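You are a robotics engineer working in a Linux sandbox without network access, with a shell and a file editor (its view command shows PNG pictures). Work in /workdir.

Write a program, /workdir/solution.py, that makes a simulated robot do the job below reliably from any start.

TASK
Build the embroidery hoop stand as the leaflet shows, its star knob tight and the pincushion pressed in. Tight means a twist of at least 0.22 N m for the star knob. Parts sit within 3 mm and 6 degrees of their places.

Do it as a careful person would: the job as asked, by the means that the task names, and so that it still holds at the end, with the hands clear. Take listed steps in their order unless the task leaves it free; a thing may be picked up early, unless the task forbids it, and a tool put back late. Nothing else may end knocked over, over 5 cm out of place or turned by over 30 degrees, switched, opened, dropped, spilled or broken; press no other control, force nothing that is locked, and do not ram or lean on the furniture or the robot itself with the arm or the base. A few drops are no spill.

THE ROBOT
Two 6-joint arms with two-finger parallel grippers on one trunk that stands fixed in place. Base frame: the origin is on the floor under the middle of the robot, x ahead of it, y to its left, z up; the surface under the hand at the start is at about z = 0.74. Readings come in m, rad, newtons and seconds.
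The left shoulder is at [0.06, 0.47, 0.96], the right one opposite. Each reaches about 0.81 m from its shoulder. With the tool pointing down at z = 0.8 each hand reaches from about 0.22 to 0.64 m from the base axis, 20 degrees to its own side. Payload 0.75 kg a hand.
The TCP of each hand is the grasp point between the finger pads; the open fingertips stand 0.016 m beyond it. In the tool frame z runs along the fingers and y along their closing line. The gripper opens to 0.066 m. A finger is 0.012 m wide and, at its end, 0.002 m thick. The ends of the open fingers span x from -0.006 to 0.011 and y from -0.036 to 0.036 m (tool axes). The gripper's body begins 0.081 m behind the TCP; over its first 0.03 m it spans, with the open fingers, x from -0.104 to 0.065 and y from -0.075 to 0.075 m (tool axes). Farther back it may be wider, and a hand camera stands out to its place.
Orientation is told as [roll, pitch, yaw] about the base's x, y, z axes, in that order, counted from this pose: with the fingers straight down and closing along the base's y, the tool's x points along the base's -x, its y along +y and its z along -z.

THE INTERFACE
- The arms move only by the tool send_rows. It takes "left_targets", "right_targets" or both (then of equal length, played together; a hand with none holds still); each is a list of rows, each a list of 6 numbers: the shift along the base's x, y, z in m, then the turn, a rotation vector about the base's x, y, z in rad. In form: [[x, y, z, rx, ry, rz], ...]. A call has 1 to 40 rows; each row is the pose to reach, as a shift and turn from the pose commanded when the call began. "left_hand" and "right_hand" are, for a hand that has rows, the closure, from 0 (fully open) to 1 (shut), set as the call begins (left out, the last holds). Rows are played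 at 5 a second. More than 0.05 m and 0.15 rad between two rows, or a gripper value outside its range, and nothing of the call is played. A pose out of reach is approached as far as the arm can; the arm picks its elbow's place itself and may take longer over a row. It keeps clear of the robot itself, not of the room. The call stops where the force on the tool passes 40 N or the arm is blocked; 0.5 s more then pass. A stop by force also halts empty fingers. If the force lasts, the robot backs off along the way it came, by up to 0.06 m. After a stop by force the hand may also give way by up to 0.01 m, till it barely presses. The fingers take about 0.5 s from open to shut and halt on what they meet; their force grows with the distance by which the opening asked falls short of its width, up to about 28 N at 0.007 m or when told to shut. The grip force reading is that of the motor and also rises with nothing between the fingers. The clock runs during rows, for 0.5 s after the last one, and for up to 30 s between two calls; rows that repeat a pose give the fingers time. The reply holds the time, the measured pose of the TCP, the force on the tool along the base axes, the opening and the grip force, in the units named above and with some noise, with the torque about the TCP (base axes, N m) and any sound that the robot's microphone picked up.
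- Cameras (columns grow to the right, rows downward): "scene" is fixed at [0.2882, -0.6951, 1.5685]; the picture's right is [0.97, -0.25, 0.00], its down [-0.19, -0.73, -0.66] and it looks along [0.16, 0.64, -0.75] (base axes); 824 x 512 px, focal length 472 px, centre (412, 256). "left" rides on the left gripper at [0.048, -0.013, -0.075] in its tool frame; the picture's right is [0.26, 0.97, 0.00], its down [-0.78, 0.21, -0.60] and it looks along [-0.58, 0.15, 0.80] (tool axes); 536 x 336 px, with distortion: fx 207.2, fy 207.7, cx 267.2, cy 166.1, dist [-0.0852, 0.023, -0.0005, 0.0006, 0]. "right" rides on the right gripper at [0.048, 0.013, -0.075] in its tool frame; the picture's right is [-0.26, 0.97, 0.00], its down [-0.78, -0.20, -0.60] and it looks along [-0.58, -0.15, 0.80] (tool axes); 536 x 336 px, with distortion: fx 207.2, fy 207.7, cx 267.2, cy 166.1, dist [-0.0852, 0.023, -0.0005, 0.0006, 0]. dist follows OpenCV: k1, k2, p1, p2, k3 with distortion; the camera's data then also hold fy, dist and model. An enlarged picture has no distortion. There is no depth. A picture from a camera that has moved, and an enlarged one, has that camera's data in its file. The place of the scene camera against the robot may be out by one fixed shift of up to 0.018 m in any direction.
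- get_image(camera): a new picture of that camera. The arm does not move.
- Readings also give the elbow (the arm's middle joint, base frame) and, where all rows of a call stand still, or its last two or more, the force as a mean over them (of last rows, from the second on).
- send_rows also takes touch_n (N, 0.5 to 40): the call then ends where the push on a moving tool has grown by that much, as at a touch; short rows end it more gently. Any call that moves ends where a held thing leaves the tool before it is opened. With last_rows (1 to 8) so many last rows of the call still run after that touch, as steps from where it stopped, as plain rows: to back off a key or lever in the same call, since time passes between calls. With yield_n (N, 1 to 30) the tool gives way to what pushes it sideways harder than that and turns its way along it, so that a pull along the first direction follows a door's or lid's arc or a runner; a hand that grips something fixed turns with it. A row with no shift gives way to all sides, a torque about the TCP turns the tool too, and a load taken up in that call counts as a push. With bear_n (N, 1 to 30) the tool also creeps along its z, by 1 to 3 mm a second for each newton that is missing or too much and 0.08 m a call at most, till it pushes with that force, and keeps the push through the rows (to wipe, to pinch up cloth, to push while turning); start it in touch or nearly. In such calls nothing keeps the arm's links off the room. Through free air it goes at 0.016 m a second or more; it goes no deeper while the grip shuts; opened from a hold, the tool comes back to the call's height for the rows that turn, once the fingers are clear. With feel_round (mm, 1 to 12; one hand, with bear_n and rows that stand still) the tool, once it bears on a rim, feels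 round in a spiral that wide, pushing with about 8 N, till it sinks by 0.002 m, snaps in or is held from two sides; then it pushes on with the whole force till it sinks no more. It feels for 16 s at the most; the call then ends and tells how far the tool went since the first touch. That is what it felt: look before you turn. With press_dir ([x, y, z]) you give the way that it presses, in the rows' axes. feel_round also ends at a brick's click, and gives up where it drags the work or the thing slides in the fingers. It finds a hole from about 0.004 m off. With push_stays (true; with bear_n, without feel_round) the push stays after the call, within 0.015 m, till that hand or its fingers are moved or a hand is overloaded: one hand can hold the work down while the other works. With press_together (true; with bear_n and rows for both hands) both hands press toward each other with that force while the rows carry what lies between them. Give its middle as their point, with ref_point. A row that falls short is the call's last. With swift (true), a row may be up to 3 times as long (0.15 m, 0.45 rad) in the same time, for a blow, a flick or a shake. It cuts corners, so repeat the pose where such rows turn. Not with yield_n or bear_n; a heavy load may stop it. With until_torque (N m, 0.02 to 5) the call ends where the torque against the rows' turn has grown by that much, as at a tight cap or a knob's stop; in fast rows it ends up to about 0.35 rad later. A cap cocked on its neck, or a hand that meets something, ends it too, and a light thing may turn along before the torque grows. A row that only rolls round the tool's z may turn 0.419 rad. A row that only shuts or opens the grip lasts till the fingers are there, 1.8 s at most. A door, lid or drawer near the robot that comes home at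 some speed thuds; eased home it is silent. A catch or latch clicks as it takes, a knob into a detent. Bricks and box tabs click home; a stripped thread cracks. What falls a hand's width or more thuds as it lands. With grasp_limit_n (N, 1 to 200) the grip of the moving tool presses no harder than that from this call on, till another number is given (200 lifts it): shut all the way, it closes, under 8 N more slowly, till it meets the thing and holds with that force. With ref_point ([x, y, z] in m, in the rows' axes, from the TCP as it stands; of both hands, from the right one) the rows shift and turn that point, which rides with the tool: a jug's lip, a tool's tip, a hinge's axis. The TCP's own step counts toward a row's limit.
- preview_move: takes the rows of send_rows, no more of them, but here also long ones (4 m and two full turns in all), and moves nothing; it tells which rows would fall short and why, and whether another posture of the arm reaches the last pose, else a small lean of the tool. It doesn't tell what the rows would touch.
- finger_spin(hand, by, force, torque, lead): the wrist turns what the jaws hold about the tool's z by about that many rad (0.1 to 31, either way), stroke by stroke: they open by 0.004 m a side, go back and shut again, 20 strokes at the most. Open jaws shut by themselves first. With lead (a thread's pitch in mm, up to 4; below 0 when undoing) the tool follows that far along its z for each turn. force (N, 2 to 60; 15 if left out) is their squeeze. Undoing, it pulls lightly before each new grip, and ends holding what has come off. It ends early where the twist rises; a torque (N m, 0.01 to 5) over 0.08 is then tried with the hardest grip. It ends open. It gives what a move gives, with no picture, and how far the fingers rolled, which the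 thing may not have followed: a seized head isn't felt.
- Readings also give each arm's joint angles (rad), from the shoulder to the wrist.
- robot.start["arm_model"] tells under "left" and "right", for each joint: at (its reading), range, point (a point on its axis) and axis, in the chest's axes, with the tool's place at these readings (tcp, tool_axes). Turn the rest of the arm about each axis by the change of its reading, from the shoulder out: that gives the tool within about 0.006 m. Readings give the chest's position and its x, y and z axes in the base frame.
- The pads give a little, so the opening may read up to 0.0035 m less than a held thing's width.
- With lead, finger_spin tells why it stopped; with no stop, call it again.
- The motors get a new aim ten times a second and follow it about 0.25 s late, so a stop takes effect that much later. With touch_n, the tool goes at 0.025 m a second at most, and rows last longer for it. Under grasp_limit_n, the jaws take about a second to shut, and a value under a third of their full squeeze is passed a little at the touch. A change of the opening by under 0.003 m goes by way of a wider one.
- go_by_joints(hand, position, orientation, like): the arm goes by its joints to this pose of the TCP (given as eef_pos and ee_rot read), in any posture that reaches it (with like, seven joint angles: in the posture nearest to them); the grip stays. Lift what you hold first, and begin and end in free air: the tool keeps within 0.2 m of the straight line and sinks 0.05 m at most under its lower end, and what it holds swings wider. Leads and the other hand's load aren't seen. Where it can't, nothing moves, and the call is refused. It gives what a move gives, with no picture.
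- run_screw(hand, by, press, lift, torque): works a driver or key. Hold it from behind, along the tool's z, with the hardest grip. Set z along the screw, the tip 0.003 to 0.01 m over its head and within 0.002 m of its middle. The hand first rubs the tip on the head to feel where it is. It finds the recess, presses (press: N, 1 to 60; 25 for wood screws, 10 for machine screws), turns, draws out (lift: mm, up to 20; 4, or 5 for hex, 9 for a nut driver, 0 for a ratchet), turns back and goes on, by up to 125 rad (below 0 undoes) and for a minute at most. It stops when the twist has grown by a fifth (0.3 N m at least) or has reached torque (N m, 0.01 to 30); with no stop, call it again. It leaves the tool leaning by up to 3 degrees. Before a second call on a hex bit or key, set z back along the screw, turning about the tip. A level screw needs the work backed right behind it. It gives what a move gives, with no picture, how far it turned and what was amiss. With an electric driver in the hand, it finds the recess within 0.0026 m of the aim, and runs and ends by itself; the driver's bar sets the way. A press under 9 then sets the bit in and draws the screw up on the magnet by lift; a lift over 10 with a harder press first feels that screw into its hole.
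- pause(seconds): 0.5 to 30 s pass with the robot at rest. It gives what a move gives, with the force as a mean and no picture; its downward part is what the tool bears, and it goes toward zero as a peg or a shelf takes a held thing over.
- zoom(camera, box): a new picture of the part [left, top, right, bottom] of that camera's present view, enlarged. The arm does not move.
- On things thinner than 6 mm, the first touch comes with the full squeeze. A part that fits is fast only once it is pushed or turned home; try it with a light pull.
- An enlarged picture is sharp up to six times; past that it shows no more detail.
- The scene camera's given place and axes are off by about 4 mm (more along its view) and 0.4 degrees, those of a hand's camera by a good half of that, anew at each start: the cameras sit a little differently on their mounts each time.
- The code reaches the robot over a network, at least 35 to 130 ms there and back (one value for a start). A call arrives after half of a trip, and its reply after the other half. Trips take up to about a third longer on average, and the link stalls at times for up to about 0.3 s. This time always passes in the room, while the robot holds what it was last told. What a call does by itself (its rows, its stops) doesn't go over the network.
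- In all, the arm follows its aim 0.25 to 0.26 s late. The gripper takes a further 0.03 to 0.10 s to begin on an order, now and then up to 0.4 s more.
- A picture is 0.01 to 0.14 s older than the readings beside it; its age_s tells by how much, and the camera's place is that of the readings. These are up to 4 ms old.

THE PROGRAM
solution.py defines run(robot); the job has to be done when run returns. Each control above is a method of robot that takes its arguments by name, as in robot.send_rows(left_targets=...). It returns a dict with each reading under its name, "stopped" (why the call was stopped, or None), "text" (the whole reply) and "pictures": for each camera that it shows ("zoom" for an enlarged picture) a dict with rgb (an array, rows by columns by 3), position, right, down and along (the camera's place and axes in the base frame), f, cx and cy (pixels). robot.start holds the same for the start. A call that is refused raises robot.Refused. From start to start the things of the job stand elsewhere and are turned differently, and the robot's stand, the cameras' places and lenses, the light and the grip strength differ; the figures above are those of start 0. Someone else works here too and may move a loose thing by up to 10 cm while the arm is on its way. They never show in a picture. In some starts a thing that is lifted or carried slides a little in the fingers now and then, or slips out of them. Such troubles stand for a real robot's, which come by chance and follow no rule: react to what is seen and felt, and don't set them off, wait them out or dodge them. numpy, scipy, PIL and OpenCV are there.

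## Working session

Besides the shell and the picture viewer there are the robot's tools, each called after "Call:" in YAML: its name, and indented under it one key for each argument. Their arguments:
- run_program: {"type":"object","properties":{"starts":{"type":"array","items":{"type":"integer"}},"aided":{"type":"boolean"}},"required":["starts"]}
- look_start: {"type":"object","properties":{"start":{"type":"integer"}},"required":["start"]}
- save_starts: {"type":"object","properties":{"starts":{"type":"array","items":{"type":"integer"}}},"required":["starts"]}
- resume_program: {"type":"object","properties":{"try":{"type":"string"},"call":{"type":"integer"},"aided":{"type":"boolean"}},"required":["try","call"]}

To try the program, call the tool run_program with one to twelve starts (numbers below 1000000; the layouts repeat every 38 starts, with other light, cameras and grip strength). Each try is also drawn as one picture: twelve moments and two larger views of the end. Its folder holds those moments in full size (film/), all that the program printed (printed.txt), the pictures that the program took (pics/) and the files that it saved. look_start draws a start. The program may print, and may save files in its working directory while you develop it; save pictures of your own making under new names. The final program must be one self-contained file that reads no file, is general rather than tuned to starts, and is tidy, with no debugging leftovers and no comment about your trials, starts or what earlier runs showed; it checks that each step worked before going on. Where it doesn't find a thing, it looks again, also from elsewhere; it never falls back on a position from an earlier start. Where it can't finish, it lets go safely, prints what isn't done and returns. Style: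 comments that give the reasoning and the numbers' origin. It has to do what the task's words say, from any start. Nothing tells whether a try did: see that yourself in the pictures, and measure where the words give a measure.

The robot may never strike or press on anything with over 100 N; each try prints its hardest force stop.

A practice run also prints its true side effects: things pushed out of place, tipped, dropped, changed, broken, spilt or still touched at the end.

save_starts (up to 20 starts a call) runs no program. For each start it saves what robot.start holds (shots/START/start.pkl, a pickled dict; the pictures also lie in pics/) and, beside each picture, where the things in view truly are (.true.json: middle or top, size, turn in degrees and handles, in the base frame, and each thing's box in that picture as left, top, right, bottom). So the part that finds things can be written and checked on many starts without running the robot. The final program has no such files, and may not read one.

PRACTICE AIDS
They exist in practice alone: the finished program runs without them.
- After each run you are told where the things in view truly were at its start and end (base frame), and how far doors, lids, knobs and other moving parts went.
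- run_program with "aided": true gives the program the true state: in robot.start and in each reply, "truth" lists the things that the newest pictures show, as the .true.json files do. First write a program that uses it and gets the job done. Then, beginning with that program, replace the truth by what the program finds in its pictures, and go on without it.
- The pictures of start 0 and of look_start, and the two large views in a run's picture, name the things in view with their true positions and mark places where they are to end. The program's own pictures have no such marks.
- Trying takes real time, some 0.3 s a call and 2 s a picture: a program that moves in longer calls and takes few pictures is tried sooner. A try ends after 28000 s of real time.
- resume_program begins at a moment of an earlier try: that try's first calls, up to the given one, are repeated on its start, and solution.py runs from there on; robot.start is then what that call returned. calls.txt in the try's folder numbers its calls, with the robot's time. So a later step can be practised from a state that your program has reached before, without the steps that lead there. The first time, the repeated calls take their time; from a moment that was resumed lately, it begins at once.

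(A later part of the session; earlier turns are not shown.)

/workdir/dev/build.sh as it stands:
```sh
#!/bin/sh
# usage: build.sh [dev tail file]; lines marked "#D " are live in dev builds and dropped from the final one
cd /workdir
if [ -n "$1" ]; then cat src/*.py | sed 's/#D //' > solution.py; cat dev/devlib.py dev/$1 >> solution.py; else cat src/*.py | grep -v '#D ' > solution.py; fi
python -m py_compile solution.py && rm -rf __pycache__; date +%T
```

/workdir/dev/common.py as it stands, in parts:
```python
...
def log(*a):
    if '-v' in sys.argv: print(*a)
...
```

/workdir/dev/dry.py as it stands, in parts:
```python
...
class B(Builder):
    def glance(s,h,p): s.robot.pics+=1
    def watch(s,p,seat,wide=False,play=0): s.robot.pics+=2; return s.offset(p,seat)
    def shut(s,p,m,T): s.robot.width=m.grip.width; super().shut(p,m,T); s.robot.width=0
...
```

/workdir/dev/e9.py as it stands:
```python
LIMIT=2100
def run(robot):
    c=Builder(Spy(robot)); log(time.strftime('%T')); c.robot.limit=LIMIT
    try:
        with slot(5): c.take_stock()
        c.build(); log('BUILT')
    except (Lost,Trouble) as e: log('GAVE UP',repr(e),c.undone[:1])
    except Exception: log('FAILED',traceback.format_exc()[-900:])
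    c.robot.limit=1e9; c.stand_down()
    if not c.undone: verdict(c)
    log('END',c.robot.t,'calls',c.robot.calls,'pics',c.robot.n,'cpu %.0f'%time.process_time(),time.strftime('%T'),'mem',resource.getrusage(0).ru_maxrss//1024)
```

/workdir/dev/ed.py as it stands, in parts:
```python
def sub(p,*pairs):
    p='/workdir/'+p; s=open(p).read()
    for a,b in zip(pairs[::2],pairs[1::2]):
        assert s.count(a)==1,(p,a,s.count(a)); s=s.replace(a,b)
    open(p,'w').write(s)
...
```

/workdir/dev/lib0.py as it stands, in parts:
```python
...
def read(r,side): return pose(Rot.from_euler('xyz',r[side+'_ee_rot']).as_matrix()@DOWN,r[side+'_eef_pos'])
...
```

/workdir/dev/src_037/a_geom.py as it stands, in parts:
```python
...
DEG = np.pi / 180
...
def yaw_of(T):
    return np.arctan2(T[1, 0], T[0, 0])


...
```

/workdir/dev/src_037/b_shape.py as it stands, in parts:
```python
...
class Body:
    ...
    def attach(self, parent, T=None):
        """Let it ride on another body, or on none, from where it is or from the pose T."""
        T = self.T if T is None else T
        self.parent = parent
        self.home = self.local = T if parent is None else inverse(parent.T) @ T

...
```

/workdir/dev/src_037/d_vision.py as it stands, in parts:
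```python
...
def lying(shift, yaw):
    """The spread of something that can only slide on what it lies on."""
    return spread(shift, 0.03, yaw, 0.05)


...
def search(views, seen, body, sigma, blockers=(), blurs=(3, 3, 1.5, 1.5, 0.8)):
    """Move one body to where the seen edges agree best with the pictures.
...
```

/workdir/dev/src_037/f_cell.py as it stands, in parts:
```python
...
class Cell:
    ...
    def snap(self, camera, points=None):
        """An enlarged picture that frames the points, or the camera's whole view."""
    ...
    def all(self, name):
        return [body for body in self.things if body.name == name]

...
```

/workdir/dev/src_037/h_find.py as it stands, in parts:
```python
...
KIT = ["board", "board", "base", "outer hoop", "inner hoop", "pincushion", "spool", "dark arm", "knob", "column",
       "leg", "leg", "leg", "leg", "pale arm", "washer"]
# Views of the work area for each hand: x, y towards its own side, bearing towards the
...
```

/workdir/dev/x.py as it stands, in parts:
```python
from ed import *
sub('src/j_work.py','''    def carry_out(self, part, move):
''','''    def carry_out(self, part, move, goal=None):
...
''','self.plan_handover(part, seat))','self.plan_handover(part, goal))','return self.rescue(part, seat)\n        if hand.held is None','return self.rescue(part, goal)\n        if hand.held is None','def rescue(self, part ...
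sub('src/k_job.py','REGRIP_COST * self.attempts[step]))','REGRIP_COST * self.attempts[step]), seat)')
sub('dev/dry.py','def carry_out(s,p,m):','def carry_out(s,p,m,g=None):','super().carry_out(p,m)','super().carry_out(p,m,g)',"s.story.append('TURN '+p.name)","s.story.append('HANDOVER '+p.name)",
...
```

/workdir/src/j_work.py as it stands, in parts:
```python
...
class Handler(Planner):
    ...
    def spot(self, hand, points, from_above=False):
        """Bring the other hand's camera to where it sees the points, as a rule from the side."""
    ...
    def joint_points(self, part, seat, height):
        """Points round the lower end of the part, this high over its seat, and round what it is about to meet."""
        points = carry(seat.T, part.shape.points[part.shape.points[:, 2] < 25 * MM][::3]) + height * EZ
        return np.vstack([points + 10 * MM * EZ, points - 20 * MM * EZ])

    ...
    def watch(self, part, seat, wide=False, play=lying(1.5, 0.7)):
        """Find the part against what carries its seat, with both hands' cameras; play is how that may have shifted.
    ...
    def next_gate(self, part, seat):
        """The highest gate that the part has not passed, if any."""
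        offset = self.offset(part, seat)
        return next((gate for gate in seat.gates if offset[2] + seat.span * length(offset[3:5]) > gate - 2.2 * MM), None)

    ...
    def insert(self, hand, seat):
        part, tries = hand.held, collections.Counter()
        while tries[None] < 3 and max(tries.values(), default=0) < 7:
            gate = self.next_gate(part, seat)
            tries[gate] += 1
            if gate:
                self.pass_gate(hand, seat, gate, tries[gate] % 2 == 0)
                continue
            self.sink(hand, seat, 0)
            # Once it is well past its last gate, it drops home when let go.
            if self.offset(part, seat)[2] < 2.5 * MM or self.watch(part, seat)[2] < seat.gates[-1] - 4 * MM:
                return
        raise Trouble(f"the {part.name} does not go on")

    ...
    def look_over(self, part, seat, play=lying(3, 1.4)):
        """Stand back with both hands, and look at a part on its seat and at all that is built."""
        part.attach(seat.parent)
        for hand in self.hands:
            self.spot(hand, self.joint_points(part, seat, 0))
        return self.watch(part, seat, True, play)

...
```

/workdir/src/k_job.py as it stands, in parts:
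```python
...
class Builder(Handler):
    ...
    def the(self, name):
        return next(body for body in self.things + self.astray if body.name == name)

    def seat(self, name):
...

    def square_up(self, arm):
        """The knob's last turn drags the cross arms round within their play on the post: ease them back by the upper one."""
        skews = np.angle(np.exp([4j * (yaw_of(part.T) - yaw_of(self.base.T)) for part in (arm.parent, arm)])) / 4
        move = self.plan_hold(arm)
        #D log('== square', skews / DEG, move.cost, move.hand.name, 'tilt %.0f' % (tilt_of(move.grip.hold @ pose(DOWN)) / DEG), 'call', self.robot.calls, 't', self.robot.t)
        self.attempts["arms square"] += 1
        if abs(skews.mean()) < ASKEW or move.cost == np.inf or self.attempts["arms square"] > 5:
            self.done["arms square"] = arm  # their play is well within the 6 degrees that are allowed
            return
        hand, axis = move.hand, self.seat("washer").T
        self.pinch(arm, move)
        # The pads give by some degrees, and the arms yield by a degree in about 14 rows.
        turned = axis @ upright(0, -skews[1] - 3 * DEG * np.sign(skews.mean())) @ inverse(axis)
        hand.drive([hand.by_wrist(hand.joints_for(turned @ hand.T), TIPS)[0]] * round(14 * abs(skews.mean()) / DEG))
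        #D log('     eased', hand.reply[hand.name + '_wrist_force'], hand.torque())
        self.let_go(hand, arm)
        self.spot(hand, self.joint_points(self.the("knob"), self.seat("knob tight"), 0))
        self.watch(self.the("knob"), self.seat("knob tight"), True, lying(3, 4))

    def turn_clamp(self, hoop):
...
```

```bash
cd /workdir; sed -n 90,473p runs/039_start73/log.txt | grep -a -v "orient\|guess" | cut -c1-260; sed -n 90,473p runs/039_start73/log.txt | grep -a "guess washer" | head -40 | cut -c1-120; grep -a -n -A14 '== carry washer' runs/039_start73/log.txt | grep -a -v "guess\|orient" | head -40 | cut -c1-220
```

```text
calibrated left {0: 8} rms [0.56 0.34 0.64 0.06 0.2  0.07]
calibrated right {0: 8} rms [0.28 0.41 0.33 0.08 0.07 0.05]
calibrated left {0: 8} rms [0.56 0.32 0.65 0.06 0.2  0.07]
calibrated right {0: 8} rms [0.29 0.42 0.33 0.08 0.07 0.05]
brink [306.  -5.] views 22 missing [] t 68.9 09:17:02
STOCK leg 0.72 [-69. 531. -47.] tilt 90/0; washer 0.73 [ 1. -1.  0.] tilt 42/39
  LOOK 1 truth [([0.435, -0.375, 0.791], 0)] base diff [array([12.11, -8.16,  1.9 ])]
  look_for leg [0.38 0.27 0.76] 0.07609772228646444 5 (array([402.68, 379.95, 747.58]), np.float64(0.4953198478906835), np.float64(94.1081652676188))
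  LOOK 2 truth [([0.435, -0.375, 0.791], 0)] base diff [array([12.11, -8.16,  1.9 ])]
  look_for leg [0.4  0.38 0.76] 0.07609772228646444 5 (array([507.21, 342.39, 753.1 ]), np.float64(0.4550425311536271), np.float64(90.65661483449207))
  LOOK 3 truth [([0.435, -0.375, 0.791], 0)] base diff [array([12.11, -8.16,  1.9 ])]
  look_for leg [0.38 0.27 0.76] 0.19609772228646444 5 (array([375.49, 329.59, 770.86]), np.float64(0.42475098801414773), np.float64(85.99806733076235))
  LOOK 4 truth [([0.435, -0.375, 0.791], 0)] base diff [array([12.11, -8.16,  1.9 ])]
  look_for leg [0.38 0.33 0.77] 0.07609772228646444 5 (array([458.32, 352.25, 738.65]), np.float64(0.4825061010378045), np.float64(89.91866354138627))
  LOOK 5 truth [([0.435, -0.375, 0.791], 0)] base diff [array([12.11, -8.16,  1.9 ])]
  look_for leg [0.36 0.15 0.76] 0.2 5 None
  LOOK 6 truth [([0.435, -0.375, 0.791], 0)] base diff [array([12.11, -8.16,  1.9 ])]
  look_for leg [0.36 0.42 0.76] 0.2 5 (array([375.62, 323.6 , 768.21]), np.float64(0.431228003695418), np.float64(89.36560930997499))
  LOOK 7 truth [([0.435, -0.375, 0.791], 0)] base diff [array([12.11, -8.16,  1.9 ])]
  look_for leg [0.38 0.32 0.77] 0.07609772228646444 5 None
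  LOOK 8 truth [([0.435, -0.375, 0.791], 0)] base diff [array([12.11, -8.16,  1.9 ])]
  look_for leg [0.6  0.15 0.76] 0.2 5 (array([579.02, -94.01, 773.5 ]), np.float64(0.47952115163595327), np.float64(96.70377647246839))
  LOOK 9 truth [([0.435, -0.375, 0.791], 0)] base diff [array([12.11, -8.16,  1.9 ])]
  look_for leg [ 0.58 -0.09  0.77] 0.07609772228646444 5 None
  LOOK 10 truth [([0.435, -0.375, 0.791], 0)] base diff [array([12.11, -8.16,  1.9 ])]
  look_for leg [0.6  0.42 0.76] 0.2 5 (array([493.77, 342.57, 753.12]), np.float64(0.4618489068675881), np.float64(89.40568641667979))
  LOOK 11 truth [([0.435, -0.375, 0.791], 0)] base diff [array([12.11, -8.16,  1.9 ])]
  look_for leg [0.49 0.34 0.76] 0.07609772228646444 5 None
  LOOK 12 truth [([0.435, -0.375, 0.791], 0)] base diff [array([12.11, -8.16,  1.9 ])]
  look_for leg [ 0.36 -0.13  0.76] 0.2 5 (array([539.41,  48.42, 765.1 ]), np.float64(0.5532575893124401), np.float64(89.87535723099417))
  LOOK 13 truth [([0.435, -0.375, 0.791], 0)] base diff [array([12.11, -8.16,  1.9 ])]
  look_for leg [0.54 0.05 0.77] 0.07609772228646444 5 None
  LOOK 14 truth [([0.435, -0.375, 0.791], 0)] base diff [array([12.11, -8.16,  1.9 ])]
  look_for leg [ 0.6  -0.13  0.76] 0.2 5 None
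  LOOK 15 truth [([0.435, -0.375, 0.791], 0)] base diff [array([12.11, -8.16,  1.9 ])]
  look_for leg [ 0.36 -0.42  0.76] 0.2 5 (array([ 445.86, -383.2 ,  790.5 ]), np.float64(0.662005397537414), np.float64(0.42113915779155153))
  LOOK 16 truth [([0.435, -0.375, 0.791], 0)] base diff [array([12.11, -8.16,  1.9 ])]
  look_for leg [ 0.45 -0.38  0.79] 0.07609772228646444 5 (array([ 446.09, -383.45,  790.06]), np.float64(0.6703764182558949), np.float64(0.11243367460108215))
  LOOK 17 truth [([0.4, -0.213, 0.751], 39)] base diff [array([12.11, -8.16,  1.9 ])]
  look_for washer [ 0.41 -0.22  0.76] 0.043926952286842944 5 (array([ 411.71, -221.3 ,  750.99]), np.float64(0.7579764802135618), np.float64(39.28164540532695))
v17stock taken 09:27:34 rss 107
slide [-0.12  0.05  0.    0.    0.    0.  ] cost 10.9 reach [0.56 0.59] ['pincushion', 'dark arm']
== carry pincushion cost 0.1 right tilt 0 from [ 0.39 -0.05  0.74] to [ 0.48 -0.16  0.75] gates call 320 t 715.8
      guess washer 0.162 0.73 111 paint 0.40 [ 411.83 -221.    751.64] tilt 136
      guess washer 0.037 0.73 110 paint 0.41 [ 411.83 -220.9   751.75] tilt 42
      guess washer 0.000 0.51 84 paint 0.32 [ 411.27 -221.67  743.35] tilt 2
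      guess washer 0.151 0.73 249 paint 0.34 [ 411.71 -221.3   750.99] tilt 39
      guess washer 0.124 0.73 248 paint 0.34 [ 411.71 -221.3   751.  ] tilt 39
      guess washer 0.079 0.72 249 paint 0.35 [ 411.71 -221.29  751.  ] tilt 39
      guess washer 0.000 0.37 191 paint 0.21 [ 411.68 -222.39  741.7 ] tilt 2
607:== carry washer cost 1.1 right tilt 20 from [ 0.41 -0.22  0.75] to [0.39 0.01 0.81] gates call 516 t 1088.7
608-v56   glance washer [81.06 78.15 81.06 78.15] drift [-0.22 -0.55 -0.65 -0.04  0.01  0.01] moved [ 0.55  1.34  1.58  0.03  1.36 -1.66]
609-       approach lean 0.47 after 0
610-   at grip [0.39 1.16 0.33 0.41 0.46 0.04] open 49
611-   gripped 0.2 of 27.2 [0.21 2.88 1.27 0.59 0.42 0.07] t 1107.4
612-TROUBLE the jaws shut to 0 mm on the washer t 1107.4
617-  LOOK 18 truth [([0.382, -0.211, 0.743], 0)] base diff [array([13.07, -7.18,  1.89])]
--
628:v57== carry washer cost 1.1 right tilt 10 from [ 0.39 -0.22  0.74] to [0.39 0.01 0.81] gates call 545 t 1150.8
629-v58   glance washer [79.88 76.28 79.88 76.28] drift [-0.08 -0.18 -0.2  -0.04  0.03 -0.  ] moved [ 0.2   0.44  0.01  0.01 -0.01  0.15]
630-       approach lean 0.17 after 0
631-   at grip [ 0.92  0.53  2.26  0.07 -0.42 -0.25] open 49
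632-       approach lean 0.13 after 0
633-   at grip [ 0.22 -0.24  0.33 -0.18 -0.14 -0.03] open 49
634-   gripped 27.1 of 27.2 [ 0.45  0.55  0.36  0.03 -0.24 -0.09] t 1169.3
635-   spot 2.75 [-0.24 -0.02  0.1 ]
636-v59   watch WIDE off [ 0.23  2.16 31.76  0.68  0.48  0.  ] sup [0.63 0.68 0.73 0.73] slid 0.9 drift [ 0.   -0.01  1.12] [0.44 0.44 0.23]
637-     hover [-0.29 -1.68 21.02] F [-1.4, -2.9, -1.1] w 27.1 t 1190.8
638-v60   watch  off [-0.92 -2.03 20.61 -0.67  0.57 -0.  ] sup [0.7  0.74 0.75 0.71] slid 0.6 drift [-0.22  0.21  1.31] [0.51 0.27 0.3 ]
639-       approach lean 0.50 after 0
640-     peck 17.2 [-0.46 -0.26 14.58] F [-6.9, -9.2, -2.3] w 27.1 t 1194.0
641-v61   watch  off [-0.7  -0.22 14.24 -0.72  0.73  0.  ] sup [0.73 0.7  0.75 0.7 ] slid 0.1 drift [-0.17  0.24  1.2 ] [0.43 0.25 0.03]
642-     sink 0.0 [-0.18  0.95  7.92] F [5.5, 8.5, 0.4] w 27.1 t 1196.2
```

```bash
cd /workdir; cat dev/rp.sh; cat dev/rp2.py; sed -n 90,473p runs/039_start73/log.txt | grep -a "guess \(leg\|pale\)" | head -50 | cut -c1-120; ls runs | sed 's/_start/ /' | awk '{a[$1]=a[$1]" "$2} END{for(k in a) print k, a[k]}' | sort | tail -15
```

```text
cd /workdir/runs; L=${@:-$(ls -d 030_start* 026_start* 025_start* | grep -v 026_start47)}; cd ../dev
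echo $L | OMP_NUM_THREADS=1 xargs -n 2 -P 2 python rp2.py
from replay import *
import top,common,__main__
CAL=[]
def lg(*a):
    if a[0]=='calibrated': CAL.append('%s %d %.1f/%.2f'%(a[1][0],max(a[2].values()),length(a[4][:3]),length(a[4][3:])))
    if '-v' in sys.argv: print(*a)
common.log=lg
def report(c,views):
    tr=[t for t in top.truth(ST) if t['name'] in KIND]
    for d in dumps(RUN):
        if d[0]=='truth' and d[2]<60: tr+=[dict(name=n,centre=p,tilt=k) for n,p,y,k in d[3]]
    c.things.sort(key=lambda b:KIT.index(b.name)); m=(c.things[2].centre-[t for t in tr if KIND[t['name']]==c.things[2].name][0]['centre'])*[1,1,0]; out=[]
    near=[min([t for t in tr if KIND[t['name']]==b.name],key=lambda t:length(b.centre-m-t['centre'])) for b in c.things]
    A=np.array([b.centre for b in c.things]); B=np.array([t['centre'] for t in near]); a,b=A@[1,1j,0],B@[1,1j,0]
    rot=(b[0]-b[1])/(a[0]-a[1]); e=(a-a[:2].mean())*rot/abs(rot)-(b-b[:2].mean()); E=length(np.c_[e.real,e.imag,(A-B)[:,2]*[x.name!='board' for x in c.things]])/MM
    for b,t,e in zip(c.things,near,E):
        if b.merit<SURE or e>2.5+4*(t['tilt']>3) or abs(tilt_of(b.T)/DEG-t['tilt'])>4: out.append('%s %.2f e%.0f tilt %.0f/%d'%(b.name,b.merit,e,tilt_of(b.T)/DEG,t['tilt']))
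    print(ST,*CAL[-2:],'brink',(c.brink*1000).round(),'MISSING %s'%c.missing() if c.missing() else '','; '.join(out),flush=True); raise End
common.report=report
for RUN in sys.argv[1:]:
    if RUN!='-v':
        ST=int(RUN.split('start')[1])
        try: stock(RUN)
        except Exception as e: print(ST,'EXC',repr(e))
      guess leg 0.056 0.37 273 paint 0.54 [405.64 261.02 763.43] tilt 91
      guess leg 0.053 0.81 66 paint 0.26 [379.12 268.24 744.28] tilt 91
      guess leg 0.047 0.51 76 paint 0.18 [584.85 -89.64 761.66] tilt 98
      guess leg 0.000 0.10 250 paint 0.29 [407.1  266.21 802.86] tilt 1
      guess leg 0.000 0.63 165 paint 0.35 [ 445.91 -262.1   791.7 ] tilt 0
      guess leg 0.000 0.65 150 paint 0.36 [ 445.77 -322.52  791.2 ] tilt 0
      guess leg 0.000 0.61 156 paint 0.41 [ 445.58 -382.34  791.27] tilt 0
      guess leg 0.000 0.64 112 paint 0.42 [ 445.35 -442.57  790.22] tilt 1
      guess leg 0.000 0.09 149 paint 0.17 [ 566.05 -448.74  788.68] tilt 2
      guess leg 0.000 0.10 159 paint 0.16 [576.08 184.42 790.42] tilt 1
      guess leg 0.091 0.30 262 paint 0.62 [385.22 262.26 766.04] tilt 88
      guess leg 0.054 0.38 146 paint 0.42 [ 573.61 -118.73  782.97] tilt 84
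      guess leg 0.047 0.57 73 paint 0.12 [585.07 -76.1  761.42] tilt 97
      guess leg 0.000 0.10 253 paint 0.31 [405.98 262.53 803.1 ] tilt 2
      guess leg 0.000 0.63 165 paint 0.35 [ 445.91 -262.1   791.7 ] tilt 0
      guess leg 0.000 0.65 150 paint 0.36 [ 445.77 -322.52  791.2 ] tilt 0
      guess leg 0.000 0.61 156 paint 0.41 [ 445.58 -382.34  791.27] tilt 0
      guess leg 0.000 0.64 112 paint 0.42 [ 445.35 -442.57  790.22] tilt 1
      guess leg 0.000 0.09 149 paint 0.17 [ 566.05 -448.74  788.68] tilt 2
      guess leg 0.000 0.10 159 paint 0.16 [576.08 184.42 790.42] tilt 1
      guess leg 0.061 0.35 200 paint 0.26 [379.07 266.14 755.08] tilt 94
      guess leg 0.050 0.43 249 paint 0.25 [374.47 272.33 765.61] tilt 84
      guess leg 0.050 0.31 40 paint 0.29 [413.55 271.71 749.03] tilt 99
      guess leg 0.000 0.08 253 paint 0.49 [388.3  267.25 801.54] tilt 3
      guess leg 0.000 0.64 159 paint 0.35 [ 445.91 -262.11  791.7 ] tilt 0
      guess leg 0.000 0.63 138 paint 0.40 [ 445.63 -382.33  791.26] tilt 0
      guess leg 0.000 0.65 107 paint 0.42 [ 445.36 -442.59  790.23] tilt 1
      guess leg 0.000 0.09 149 paint 0.17 [ 566.05 -448.74  788.68] tilt 2
      guess leg 0.000 0.10 159 paint 0.16 [576.08 184.42 790.42] tilt 1
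      guess leg 0.055 0.61 48 paint 0.02 [ 586.66 -116.29  758.42] tilt 97
      guess leg 0.052 0.38 263 paint 0.61 [384.53 270.03 764.59] tilt 89
      guess leg 0.049 0.47 213 paint 0.17 [376.24 330.35 766.11] tilt 79
      guess leg 0.000 0.13 166 paint 0.42 [ 570.88 -117.69  809.17] tilt 1
      guess leg 0.000 0.63 138 paint 0.40 [ 445.63 -382.33  791.26] tilt 0
      guess leg 0.000 0.65 107 paint 0.42 [ 445.36 -442.59  790.23] tilt 1
      guess leg 0.000 0.09 149 paint 0.17 [ 566.05 -448.74  788.68] tilt 2
      guess leg 0.000 0.10 159 paint 0.16 [576.08 184.42 790.42] tilt 1
      guess pale arm 0.185 0.75 574 paint 0.58 [397.18 302.07 762.91] tilt 0
      guess pale arm 0.176 0.75 589 paint 0.58 [397.15 302.09 762.95] tilt 0
      guess pale arm 0.108 0.25 450 paint 0.65 [ 321.68 -313.23  744.45] tilt 175
      guess pale arm 0.000 0.75 587 paint 0.58 [397.15 302.09 762.95] tilt 0
      guess pale arm 0.000 0.57 548 paint 0.56 [397.22 302.05 762.8 ] tilt 179
      guess pale arm 0.000 0.53 617 paint 0.57 [396.13 300.23 766.32] tilt 175
      guess leg 0.030 0.53 37 paint 0.59 [402.7  379.86 747.54] tilt 94
      guess leg 0.025 0.51 38 paint 0.61 [402.66 380.01 747.57] tilt 86
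      guess leg 0.022 0.34 44 paint 0.55 [405.24 375.7  745.43] tilt 91
      guess leg 0.000 0.11 106 paint 0.29 [404.49 386.2  784.43] tilt 0
      guess leg 0.506 0.52 35 paint 0.59 [402.68 379.95 747.58] tilt 94
      guess leg 0.057 0.37 219 paint 0.15 [476.9  345.14 757.7 ] tilt 89
      guess leg 0.056 0.25 254 paint 0.15 [376.24 321.38 766.43] tilt 87
021  1 11 12 14 3 7
022  0 12 3 7
023  0 1 11 12 13 17 2 3 5 6
024  10 14 15 16 4 7 8 9
025  39 41 43 45 49 50 52 54
026  38 40 42 44 46 47 48 51
030  116 119 121 125 126 127 47 79 80 88 91 95
031  116 121 38 42 46 47 79 95
032  42
033  20 21 22 23 24 25 26 27
035  39 43 49 50 52 53 63 92
036  155 159 161 167 170
037  28 29 30 31 32
038  33 34 35 36 37
039  68 69 70 71 72 73 74 75
```

```bash
cd /workdir/dev; cat > /tmp/e1.py <<'E'
from ed import *
sub('src/h_find.py','''       "leg", "leg", "leg", "leg", "pale arm", "washer"]''','''       "pale arm", "leg", "leg", "leg", "leg", "washer"]''')
sub('src/j_work.py','''        while tries[None] < 3 and max(tries.values(), default=0) < 7:
            gate = self.next_gate(part, seat)
            tries[gate] += 1''','''        while tries[None] < 3 and tries[gate := self.next_gate(part, seat)] < 7:
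            tries[gate] += 1''')
sub('src/k_job.py','''    def square_up(self, arm):
        """The knob's last turn drags the cross arms round within their play on the post: ease them back by the upper one."""
        skews = np.angle(np.exp([4j * (yaw_of(part.T) - yaw_of(self.base.T)) for part in (arm.parent, arm)])) / 4
''','''    def find_skews(self, arms):
        """How the cross arms are turned against the base. Each is sought by itself, or the plainest would decide for all."""
        base = self.base
        views = [self.snap(hand.camera, np.vstack([body.points for body in (base, *arms)])) for hand in self.hands]
        search(views, [base, self.the("spool"), self.the("pincushion")], base, lying(1.5, 2.5), self.blockers)
        for arm in arms:
            search(views, [arm], arm, lying(0.3, 2.5), self.blockers)
            arm.attach(arm.parent)
        self.watch(self.the("knob"), self.seat("knob tight"), True)
        return np.angle(np.exp([4j * (yaw_of(arm.T) - yaw_of(base.T)) for arm in arms])) / 4

    def square_up(self, arm):
        """The knob's last turn drags the cross arms round within their play on the post: ease them back by the upper one."""
        #D log('   before', np.angle(np.exp([4j * (yaw_of(part.T) - yaw_of(self.base.T)) for part in (arm.parent, arm)])) / 4 / DEG)
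        skews = self.find_skews([arm.parent, arm])
''')
E
PYTHONPATH=. python /tmp/e1.py; time sh rp.sh 039_start73 039_start75 039_start68 039_start69 039_start70 039_start71 039_start72 039_start74; cat replay.py; cat raw.py
```

```text
68 EXC FileNotFoundError(2, 'No such file or directory')
69 EXC FileNotFoundError(2, 'No such file or directory')
73 EXC FileNotFoundError(2, 'No such file or directory')
75 EXC FileNotFoundError(2, 'No such file or directory')
70 EXC FileNotFoundError(2, 'No such file or directory')
71 EXC FileNotFoundError(2, 'No such file or directory')
72 EXC FileNotFoundError(2, 'No such file or directory')
74 EXC FileNotFoundError(2, 'No such file or directory')
"""Offline replay of a run's recorded readings and pictures (commands are ignored)."""
from common import *
import json,resource
from PIL import Image
class End(Exception): pass
class Replay:
    class Refused(Exception): pass
    def __init__(s,run):
        s.dir=f'/workdir/runs/{run}'; s.start=pickle.load(open(f'/workdir/shots/{int(run.split("start")[1])}/start.pkl','rb'))
        s.r=dict(s.start,stopped=None,text=''); s.calls=s.t=0
        sent=iter([d for d in dumps(run) if d[0]=='sent']); s.state={}; s.shots=[]; s.files=sorted(int(os.path.basename(f).split('_')[0]) for f in glob.glob(s.dir+'/pics/*zoom.png'))
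        for l in open(s.dir+'/calls.txt'):
            n,t,_,what=l.split()[:4]
            if what=='send_rows':
                d=next(sent,None)
                if d: s.state[d[1]]=d
            if what=='zoom': s.shots.append((int(n),dict(s.state)))
    def sync(s):
        s.r=dict(s.r)
        for h in s.hands:
            d=s.shots[0][1].get(h.name) if s.shots else None
            if d is None: continue
            T=h.tool(d[3]); q=d[3]; g=1 if h.name=='right' else -1
            s.r[h.name+'_eef_pos']=T[:3,3]; s.r[h.name+'_ee_rot']=Rotation.from_matrix(T[:3,:3]@DOWN).as_euler('xyz')
            s.r[h.name+'_joint angles']=[g*q[0],q[1]-.1955,0,q[2]+.1955,g*q[3],q[4],g*q[5]]
        return s.r
    def send_rows(s,**k): return s.sync()
    go_by_joints=send_rows
    def zoom(s,**k):
        s.shots.pop(0); n=s.files.pop(0); p=json.load(open(f'{s.dir}/pics/{n:03d}_zoom.json')); p['rgb']=np.array(Image.open(f'{s.dir}/pics/{n:03d}_zoom.png').convert('RGB'))
        return dict(pictures=dict(zoom=p))
Hand.drive=lambda s,path,**o: s.send([s.aim(q) for q in path],**o)
class C(Builder):
    def overview(s):
        views=[]; r=s.robot; at=r.start['pictures']['scene']['position']
        while length(np.subtract(json.load(open(f'{r.dir}/pics/{r.files[0]:03d}_zoom.json'))['position'],at))<.01:
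            for h in s.hands: h.note(r.sync())
            views.append(s.keep(View(r.zoom()['pictures']['zoom'],s.scene)))
        return views
    def find_again(s,b): print('  again',b.name,'%.2f tilt %.0f'%(b.merit,tilt_of(b.T)/DEG))
    def locate(s,n,*a): print('  MISSING',n); raise End
def mem(): return resource.getrusage(resource.RUSAGE_SELF).ru_maxrss//1024
def stock(run):
    r=Replay(run); c=C(r); r.hands=c.hands
    try: c.take_stock()
    except End: pass
    return c
if __name__=='__main__':
    for run in sys.argv[1:]:
        if run=='-v': continue
        t=time.time(); c=stock(run); print(run,'cpu %.0f mem'%(time.time()-t),mem())
        for h in c.hands: print(h.name,h.errors.round(1))
import cv2,glob,numpy as np,functools,json
@functools.cache
def thumbs(run):
    fs=sorted(glob.glob(f'/workdir/runs/{run}/pics/*_zoom.png'))
    return fs,np.array([cv2.resize(255*(cv2.imread(f)/255.)**.7,(27,17),interpolation=cv2.INTER_AREA) for f in fs])
def raw(run,v):
    """raw picture files of an overlay"""
    fs,T=thumbs(run); m=cv2.imread(f'/workdir/runs/{run}/v{v:03d}.jpg'); out=[]
    for y in range(0,m.shape[0],332):
        for x in range(0,m.shape[1],536):
            t=cv2.resize(m[y:y+332,x:x+536],(27,17),interpolation=cv2.INTER_AREA)
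            if t.max()>5: out.append(fs[np.minimum(np.abs(T-t).mean((1,2,3)),np.abs(T-t[::-1,::-1]).mean((1,2,3))).argmin()])
    return out
real	0m1.411s
user	0m2.532s
sys	0m0.189s
```

```bash
cd /workdir/dev; cat > /tmp/e2.py <<'E'
from ed import *
sub('src/k_job.py','''        base = self.base
        views = [self.snap(hand.camera, np.vstack([body.points for body in (base, *arms)])) for hand in self.hands]''','''        base, knob, seat = self.base, self.the("knob"), self.seat("knob tight")
        self.look_over(knob, seat, lying(3, 4))
        views = [self.snap(hand.camera, np.vstack([body.points for body in (base, *arms)])) for hand in self.hands]''',
'''        self.watch(self.the("knob"), self.seat("knob tight"), True)
''','''        #D log('   sought', np.angle(np.exp([4j * (yaw_of(arm.T) - yaw_of(base.T)) for arm in arms])) / 4 / DEG)
        self.watch(knob, seat, True)
''',
'''        self.spot(hand, self.joint_points(self.the("knob"), self.seat("knob tight"), 0))
        self.watch(self.the("knob"), self.seat("knob tight"), True, lying(3, 4))
''','')
E
PYTHONPATH=. python /tmp/e2.py; sed -n '/def find_skews/,/def turn_clamp/p' ../src/k_job.py; time sh rp.sh $(cd ../runs; ls -d 030_start*)
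```

```text
    def find_skews(self, arms):
        """How the cross arms are turned against the base. Each is sought by itself, or the plainest would decide for all."""
        base, knob, seat = self.base, self.the("knob"), self.seat("knob tight")
        self.look_over(knob, seat, lying(3, 4))
        views = [self.snap(hand.camera, np.vstack([body.points for body in (base, *arms)])) for hand in self.hands]
        search(views, [base, self.the("spool"), self.the("pincushion")], base, lying(1.5, 2.5), self.blockers)
        for arm in arms:
            search(views, [arm], arm, lying(0.3, 2.5), self.blockers)
            arm.attach(arm.parent)
        #D log('   sought', np.angle(np.exp([4j * (yaw_of(arm.T) - yaw_of(base.T)) for arm in arms])) / 4 / DEG)
        self.watch(knob, seat, True)
        return np.angle(np.exp([4j * (yaw_of(arm.T) - yaw_of(base.T)) for arm in arms])) / 4

    def square_up(self, arm):
        """The knob's last turn drags the cross arms round within their play on the post: ease them back by the upper one."""
        #D log('   before', np.angle(np.exp([4j * (yaw_of(part.T) - yaw_of(self.base.T)) for part in (arm.parent, arm)])) / 4 / DEG)
        skews = self.find_skews([arm.parent, arm])
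        move = self.plan_hold(arm)
        #D log('== square', skews / DEG, move.cost, move.hand.name, 'tilt %.0f' % (tilt_of(move.grip.hold @ pose(DOWN)) / DEG), 'call', self.robot.calls, 't', self.robot.t)
        self.attempts["arms square"] += 1
        if abs(skews.mean()) < ASKEW or move.cost == np.inf or self.attempts["arms square"] > 5:
            self.done["arms square"] = arm  # their play is well within the 6 degrees that are allowed
            return
        hand, axis = move.hand, self.seat("washer").T
        self.pinch(arm, move)
        # The pads give by some degrees, and the arms yield by a degree in about 14 rows.
        turned = axis @ upright(0, -skews[1] - 3 * DEG * np.sign(skews.mean())) @ inverse(axis)
        hand.drive([hand.by_wrist(hand.joints_for(turned @ hand.T), TIPS)[0]] * round(14 * abs(skews.mean()) / DEG))
        #D log('     eased', hand.reply[hand.name + '_wrist_force'], hand.torque())
        self.let_go(hand, arm)

    def turn_clamp(self, hoop):
116 l 8 1.5/0.20 r 8 0.6/0.10 brink [358. -10.]  
121 l 8 0.6/0.11 r 8 0.7/0.13 brink [276. -10.]  
119 l 8 1.1/0.25 r 8 0.6/0.10 brink [304.   0.]  pale arm 0.65 e1 tilt 36/44
125 l 8 0.8/0.15 r 8 1.1/0.19 brink [360.   5.]  pale arm 0.87 e1 tilt 6/0
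47 l 8 0.5/0.13 r 8 0.8/0.20 brink [294.  -5.]  
126 l 8 0.6/0.13 r 8 0.7/0.20 brink [244.   5.]  
127 l 8 0.9/0.17 r 8 0.8/0.15 brink [300.   5.]  
79 l 8 1.1/0.18 r 8 0.6/0.12 brink [300.   0.]  
80 l 8 0.8/0.19 r 8 0.7/0.10 brink [300.   0.]  
91 l 8 0.7/0.12 r 8 0.6/0.15 brink [314. -10.]  
88 l 8 0.6/0.11 r 8 0.4/0.11 brink [264.  -5.]  
95 l 8 1.4/0.18 r 8 0.5/0.14 brink [304.  10.]  
real	6m4.737s
user	11m52.349s
sys	0m3.819s
```

```bash
cd /workdir; cat src/f_cell.py
```

```text
# ---------------------------------------------------------------- two arms among things

@functools.lru_cache(None)
def gripper_skin(width):
    """Points all over the gripper (opening in mm), each with the clearance that it needs."""
    inside = grid(*[np.arange(a + 3 * MM, b, 14 * MM) for a, b in zip(PALM.low, PALM.high)])
    depth = -PALM.distance(inside)
    points = np.vstack([shape.points + EY * k * width / 2 * MM for k in (1, -1) for shape in FINGER_PIECES[k]]
                       + [PALM.points, inside[(depth > 0) & (depth < 14 * MM)]])
    size = np.select([points[:, 2:] > 0, points[:, 2:] > -40 * MM], [3 * MM, 7 * MM], 14 * MM)
    points = points[np.unique(np.c_[(points / size).round(), size], axis=0, return_index=True)[1]]
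    z, x0, x1, _, y = FINGER[0]
    points = np.vstack([points, grid([x0, x1], [-width / 2 - y, width / 2 + y], [z]) * MM])
    return np.c_[points, np.interp(points[:, 2] / MM, [-80, -15, 14], [8, 2, 0.5]) * MM]


# Balls of about 45 mm radius that cover the gripper, for keeping the arms apart.
GRIPPER_BALLS = np.array([(0, 25, -15), (0, -25, -15), (10, 50, -85), (10, -50, -85), (35, 0, -85),
                          (-70, 0, -110), (0, 0, -140)]) * MM


class Cell:
    """The two hands, the fixed camera and the things whose places are known."""

    def __init__(self, robot):
        self.robot = robot
        self.hands = []
        self.hands += [Hand(robot, side, self.hands) for side in ("left", "right")]
        self.scene = Body("scene", local=camera_pose(robot.start["pictures"]["scene"]))
        self.things, self.no_go = [], []
        self.astray = []  # a thing that is being looked for and what it carries, where they last were

    def other(self, hand):
        return self.hands[hand is self.hands[0]]

    @property
    def blockers(self):
        return self.things + self.hands[0].pieces + self.hands[1].pieces

    def snap(self, camera, points=None):
        """An enlarged picture that frames the points, or the camera's whole view."""
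        lens = self.robot.start["pictures"][camera.name]
        size = np.array(lens["rgb"].shape[1::-1])
        middle, half = size / 2, size / 2
        if points is not None:
            Q = carry(inverse(camera.T), points)
            xy = Q[:, :2] / np.maximum(Q[:, 2:], 5 * MM)
            r2 = np.minimum((xy ** 2).sum(1, keepdims=True), 3)
            k1, k2 = lens.get("dist", (0, 0))[:2]
            uv = np.clip(lens["f"] * xy * (1 + k1 * r2 + k2 * r2 ** 2) + [lens["cx"], lens["cy"]], 0, size)
            half = size / 2 * np.clip(1.15 * (np.ptp(uv, axis=0) / size).max(), 1 / 6, 1)
            middle = np.clip((uv.min(0) + uv.max(0)) / 2, half, size - half)
        box = [int(round(v)) for v in (*(middle - half), *(middle + half))]
        return View(self.robot.zoom(camera=camera.name, box=box)["pictures"]["zoom"], camera)

    def keep(self, view):
        """Make the view independent of where the arms go next."""
        for hand in self.hands:
            for piece in hand.pieces[view.camera is hand.camera:]:
                view.cover(piece.points)
            shoulder, elbow, wrist = hand.links(hand.q)
            limbs = [(shoulder - 0.2 * EZ, shoulder, 0.09), (shoulder, elbow, 0.055), (elbow, wrist, 0.045)]
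            for a, b, radius in limbs if view.camera is not hand.camera else ():
                ball = radius * unit(grid(*[(-1, 0, 1)] * 3))
                view.cover(np.vstack([a + ball, b + ball]))
        if view.camera.parent:
            view.camera = Body(view.camera.name, local=view.camera.local, parent=Body("hand", local=view.camera.parent.T))
        return view

    def all(self, name):
        return [body for body in self.things if body.name == name]

    def family(self, root):
        """A thing, followed by all that it carries."""
        return [root] + [body for body in self.things if root in body.chain()[1:]]

    def standing(self, *but):
        """The things that no hand holds."""
        return [body for body in self.things if not set(body.chain()) & {*but, *self.hands}]

    def skin(self, hand):
        skin = gripper_skin(round(hand.width / MM))
        if hand.held is None:
            return skin
        load = carry(hand.held.local, hand.held.shape.points[::2])
        return np.vstack([skin, np.c_[load, np.zeros(len(load))]])

    def clearance(self, tools, skin, bodies):
        """For each of a stack of tool poses, the room to spare round the skin (20 mm at most)."""
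        P = carry(tools, skin[:, :3]).reshape(-1, 3)
        x, y, z = P.T.copy()
        room, least, most = z - TABLE_Z, P.min(0), P.max(0)
        for body in bodies + self.no_go + self.astray:
            points = body.points
            low, high = points.min(0) - 25 * MM, points.max(0) + 25 * MM
            if (low < most).all() and (high > least).all():
                near = np.flatnonzero((z < high[2]) & (x > low[0]) & (x < high[0]) & (y > low[1]) & (y < high[1]))
                room[near] = np.minimum(room[near], body.distance(P[near]))
        return np.minimum((room.reshape(len(tools), -1) - skin[:, 3]).min(1), 20 * MM)

    def balls(self, hand, T):
        shoulder, elbow, wrist = hand.links(hand.joints(T))
        balls = [np.linspace(shoulder, elbow, 7), np.linspace(elbow, wrist, 7), carry(T, GRIPPER_BALLS)]
        if hand.held:
            shape = hand.held.shape
            core = shape.centre + (shape.points[::12] - shape.centre) * max(1 - 35 * MM / shape.radius, 0)
            balls.append(carry(T @ hand.held.local, core))
        return np.vstack(balls)

    def arms_apart(self, hand, T, other_T=None):
        other = self.other(hand)
        theirs = self.balls(other, other.T if other_T is None else other_T)
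        return length(self.balls(hand, T)[:, None] - theirs).min() - 90 * MM

    def leeway(self, hand, route):
        """Below zero if the route comes within 20 mm of the other arm, unless the hand is that near already."""
        return min(self.arms_apart(hand, tool) for tool in route) - min(20 * MM, self.arms_apart(hand, hand.T) - 5 * MM)

    def route(self, hand, T):
        """Poses that lead up, across above the tallest thing, and down to T."""
        skin = self.skin(hand)[:, :3]
        ceiling = max([TABLE_Z + 0.1] + [body.points[:, 2].max() for body in self.standing() + self.astray]) + 22 * MM

        def climb(tool):
            lack = max(ceiling - (skin @ tool[2, :3]).min() - tool[2, 3], 0)
            return [hand.raised(tool, lift) for lift in np.linspace(0, lack, int(np.ceil(lack / 0.03)) + 1)]

        def across(a, b):
            # Rows may shift 0.05 m and turn 0.15 rad; the joints' shares can add up.
            swivel = 10 * length(twist_between(hand.tool(a), hand.tool(a + (b - a) / 10))[3:])
            n = int(max(np.abs(b - a)[:3].max() / 0.09, swivel / 0.13)) + 1
            return [climb(hand.truly(q, hand.errors))[-1] for q in np.linspace(a, b, n + 1)[1:]]

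        up, down = climb(hand.T), climb(T)[::-1]
        a, b = hand.joints_for(up[-1]), hand.joints_for(down[0])
        direct = up[1:] + across(a, b)[:-1] + down
        if self.leeway(hand, direct) > 0:
            return direct
        # Else the waist swings only while the arm is drawn in.
        drawn_in, reaching = sorted((a, b), key=lambda q: length((hand.tool(q)[:3, 3] - hand.shoulder)[:2]))
        corner = np.r_[reaching[0], drawn_in[1:]]
        return max(direct, up[1:] + across(a, corner) + across(corner, b)[:-1] + down, key=lambda way: self.leeway(hand, way))

    def travel(self, hand, T, **options):
        if self.leeway(hand, self.route(hand, T)) < 0:
            self.retire(self.other(hand))
        self.fly(hand, self.route(hand, T), **options)

    def fly(self, hand, route, **options):
        hand.drift = np.eye(4)
        hand.follow(route, **options)

    def retire(self, hand):
        """Draw the hand back towards its own shoulder, out of the other's way."""
        waist = np.clip(hand.q[0], -0.7, 0.7)
        T = tool_pose(hand.shoulder + 0.24 * heading(waist) + 0.03 * EZ, waist - np.clip(hand.q[5], -1, 1), 0.2)
        self.fly(hand, self.route(hand, T))

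    def unblock_scene(self, hand, points):
        """Fold the arm up where it hides the fewest of the points from the fixed camera."""
        eye, out = self.scene.T[:3, 3], np.sign(hand.shoulder[1])
        sights = unit(points - eye)

        def cost(T):
            aside = length(np.cross((self.balls(hand, T) - eye)[:, None], sights)).min(0)
            return (aside < 55 * MM).mean() + 0.01 * abs(hand.joints(T)[0])

        self.travel(hand, min((hand.tool(np.array([out * waist, lean, 1.55 - lean, 0, 1.4, 0]))
                               for waist in (0, 0.6, 1.2, 1.8) for lean in (-0.5, -0.2, 0.05)), key=cost))
```

```bash
cd /workdir; sh dev/build.sh e9.py; python -c "import ast;ast.parse(open('solution.py').read())"; cd dev; timeout 500 python dry.py 11 | tail -3 | cut -c1-300; df -h /workdir | tail -1
```

```text
10:01:18
/dev/vda        252G  9.4G   72G  12% /
Traceback (most recent call last):
  File "/workdir/dev/dry.py", line 63, in <module>
    try: c.build()
         ~~~~~~~^^
  File "/workdir/src/k_job.py", line 316, in build
    self.work_at(step)
    ~~~~~~~~~~~~^^^^^^
  File "/workdir/src/k_job.py", line 294, in work_at
    self.square_up(self.the("pale arm"))
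    ~~~~~~~~~~~~~~^^^^^^^^^^^^^^^^^^^^^^
  File "/workdir/src/k_job.py", line 200, in square_up
    skews = self.find_skews([arm.parent, arm])
  File "/workdir/src/k_job.py", line 188, in find_skews
    views = [self.snap(hand.camera, np.vstack([body.points for body in (base, *arms)])) for hand in self.hands]
             ~~~~~~~~~^^^^^^^^^^^^^^^^^^^^^^^^^^^^^^^^^^^^^^^^^^^^^^^^^^^^^^^^^^^^^^^^^
  File "/workdir/src/f_cell.py", line 54, in snap
    return View(self.robot.zoom(camera=camera.name, box=box)["pictures"]["zoom"], camera)
                ^^^^^^^^^^^^^^^
AttributeError: 'Dry' object has no attribute 'zoom'
```

```bash
cd /workdir/dev; grep -n "def watch" dry.py; sed -i 's/^    def watch(/    def find_skews(s,arms):\n        s.look_over(s.the("knob"),s.seat("knob tight")); return np.array([-2,-3])*DEG*(s.attempts["arms square"]<1)\n    def watch(/' dry.py; timeout 500 python dry.py 11 5 2>&1| tail -6 | cut -c1-400
```

```text
39:    def watch(s,p,seat,wide=False,play=0): s.robot.pics+=2; return s.offset(p,seat)
11 t=856 calls 321 pics 157 cpu 15: slide [-0.1   0.01 -0.49] [0.55 0.79], spool L30/1, pincus L0/0, column* R10/4, column L0/0, dark a L0/0, pale a L10/1, washer L20/2, knob* R10/5, knob L0/0, spin 0.0, spin 0.0, spin 0.0, leg L40/2, leg L45/3, leg* R10/6, leg L40/2, leg R50/3, inner  L0/0, outer * R20/7, outer  L40/2, clamp L0/0
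5 t=750 calls 277 pics 145 cpu 9: slide [-0.12  0.02  0.  ] [0.55 0.61], spool R0/0, pincus R0/0, column R20/0, dark a L10/1, pale a L10/2, washer R20/1, knob R20/1, spin 0.0, spin 0.0, spin 0.0, leg R30/1, leg R30/1, leg R10/0, leg R0/0, inner  L0/0, outer  R10/2, clamp L0/0
```

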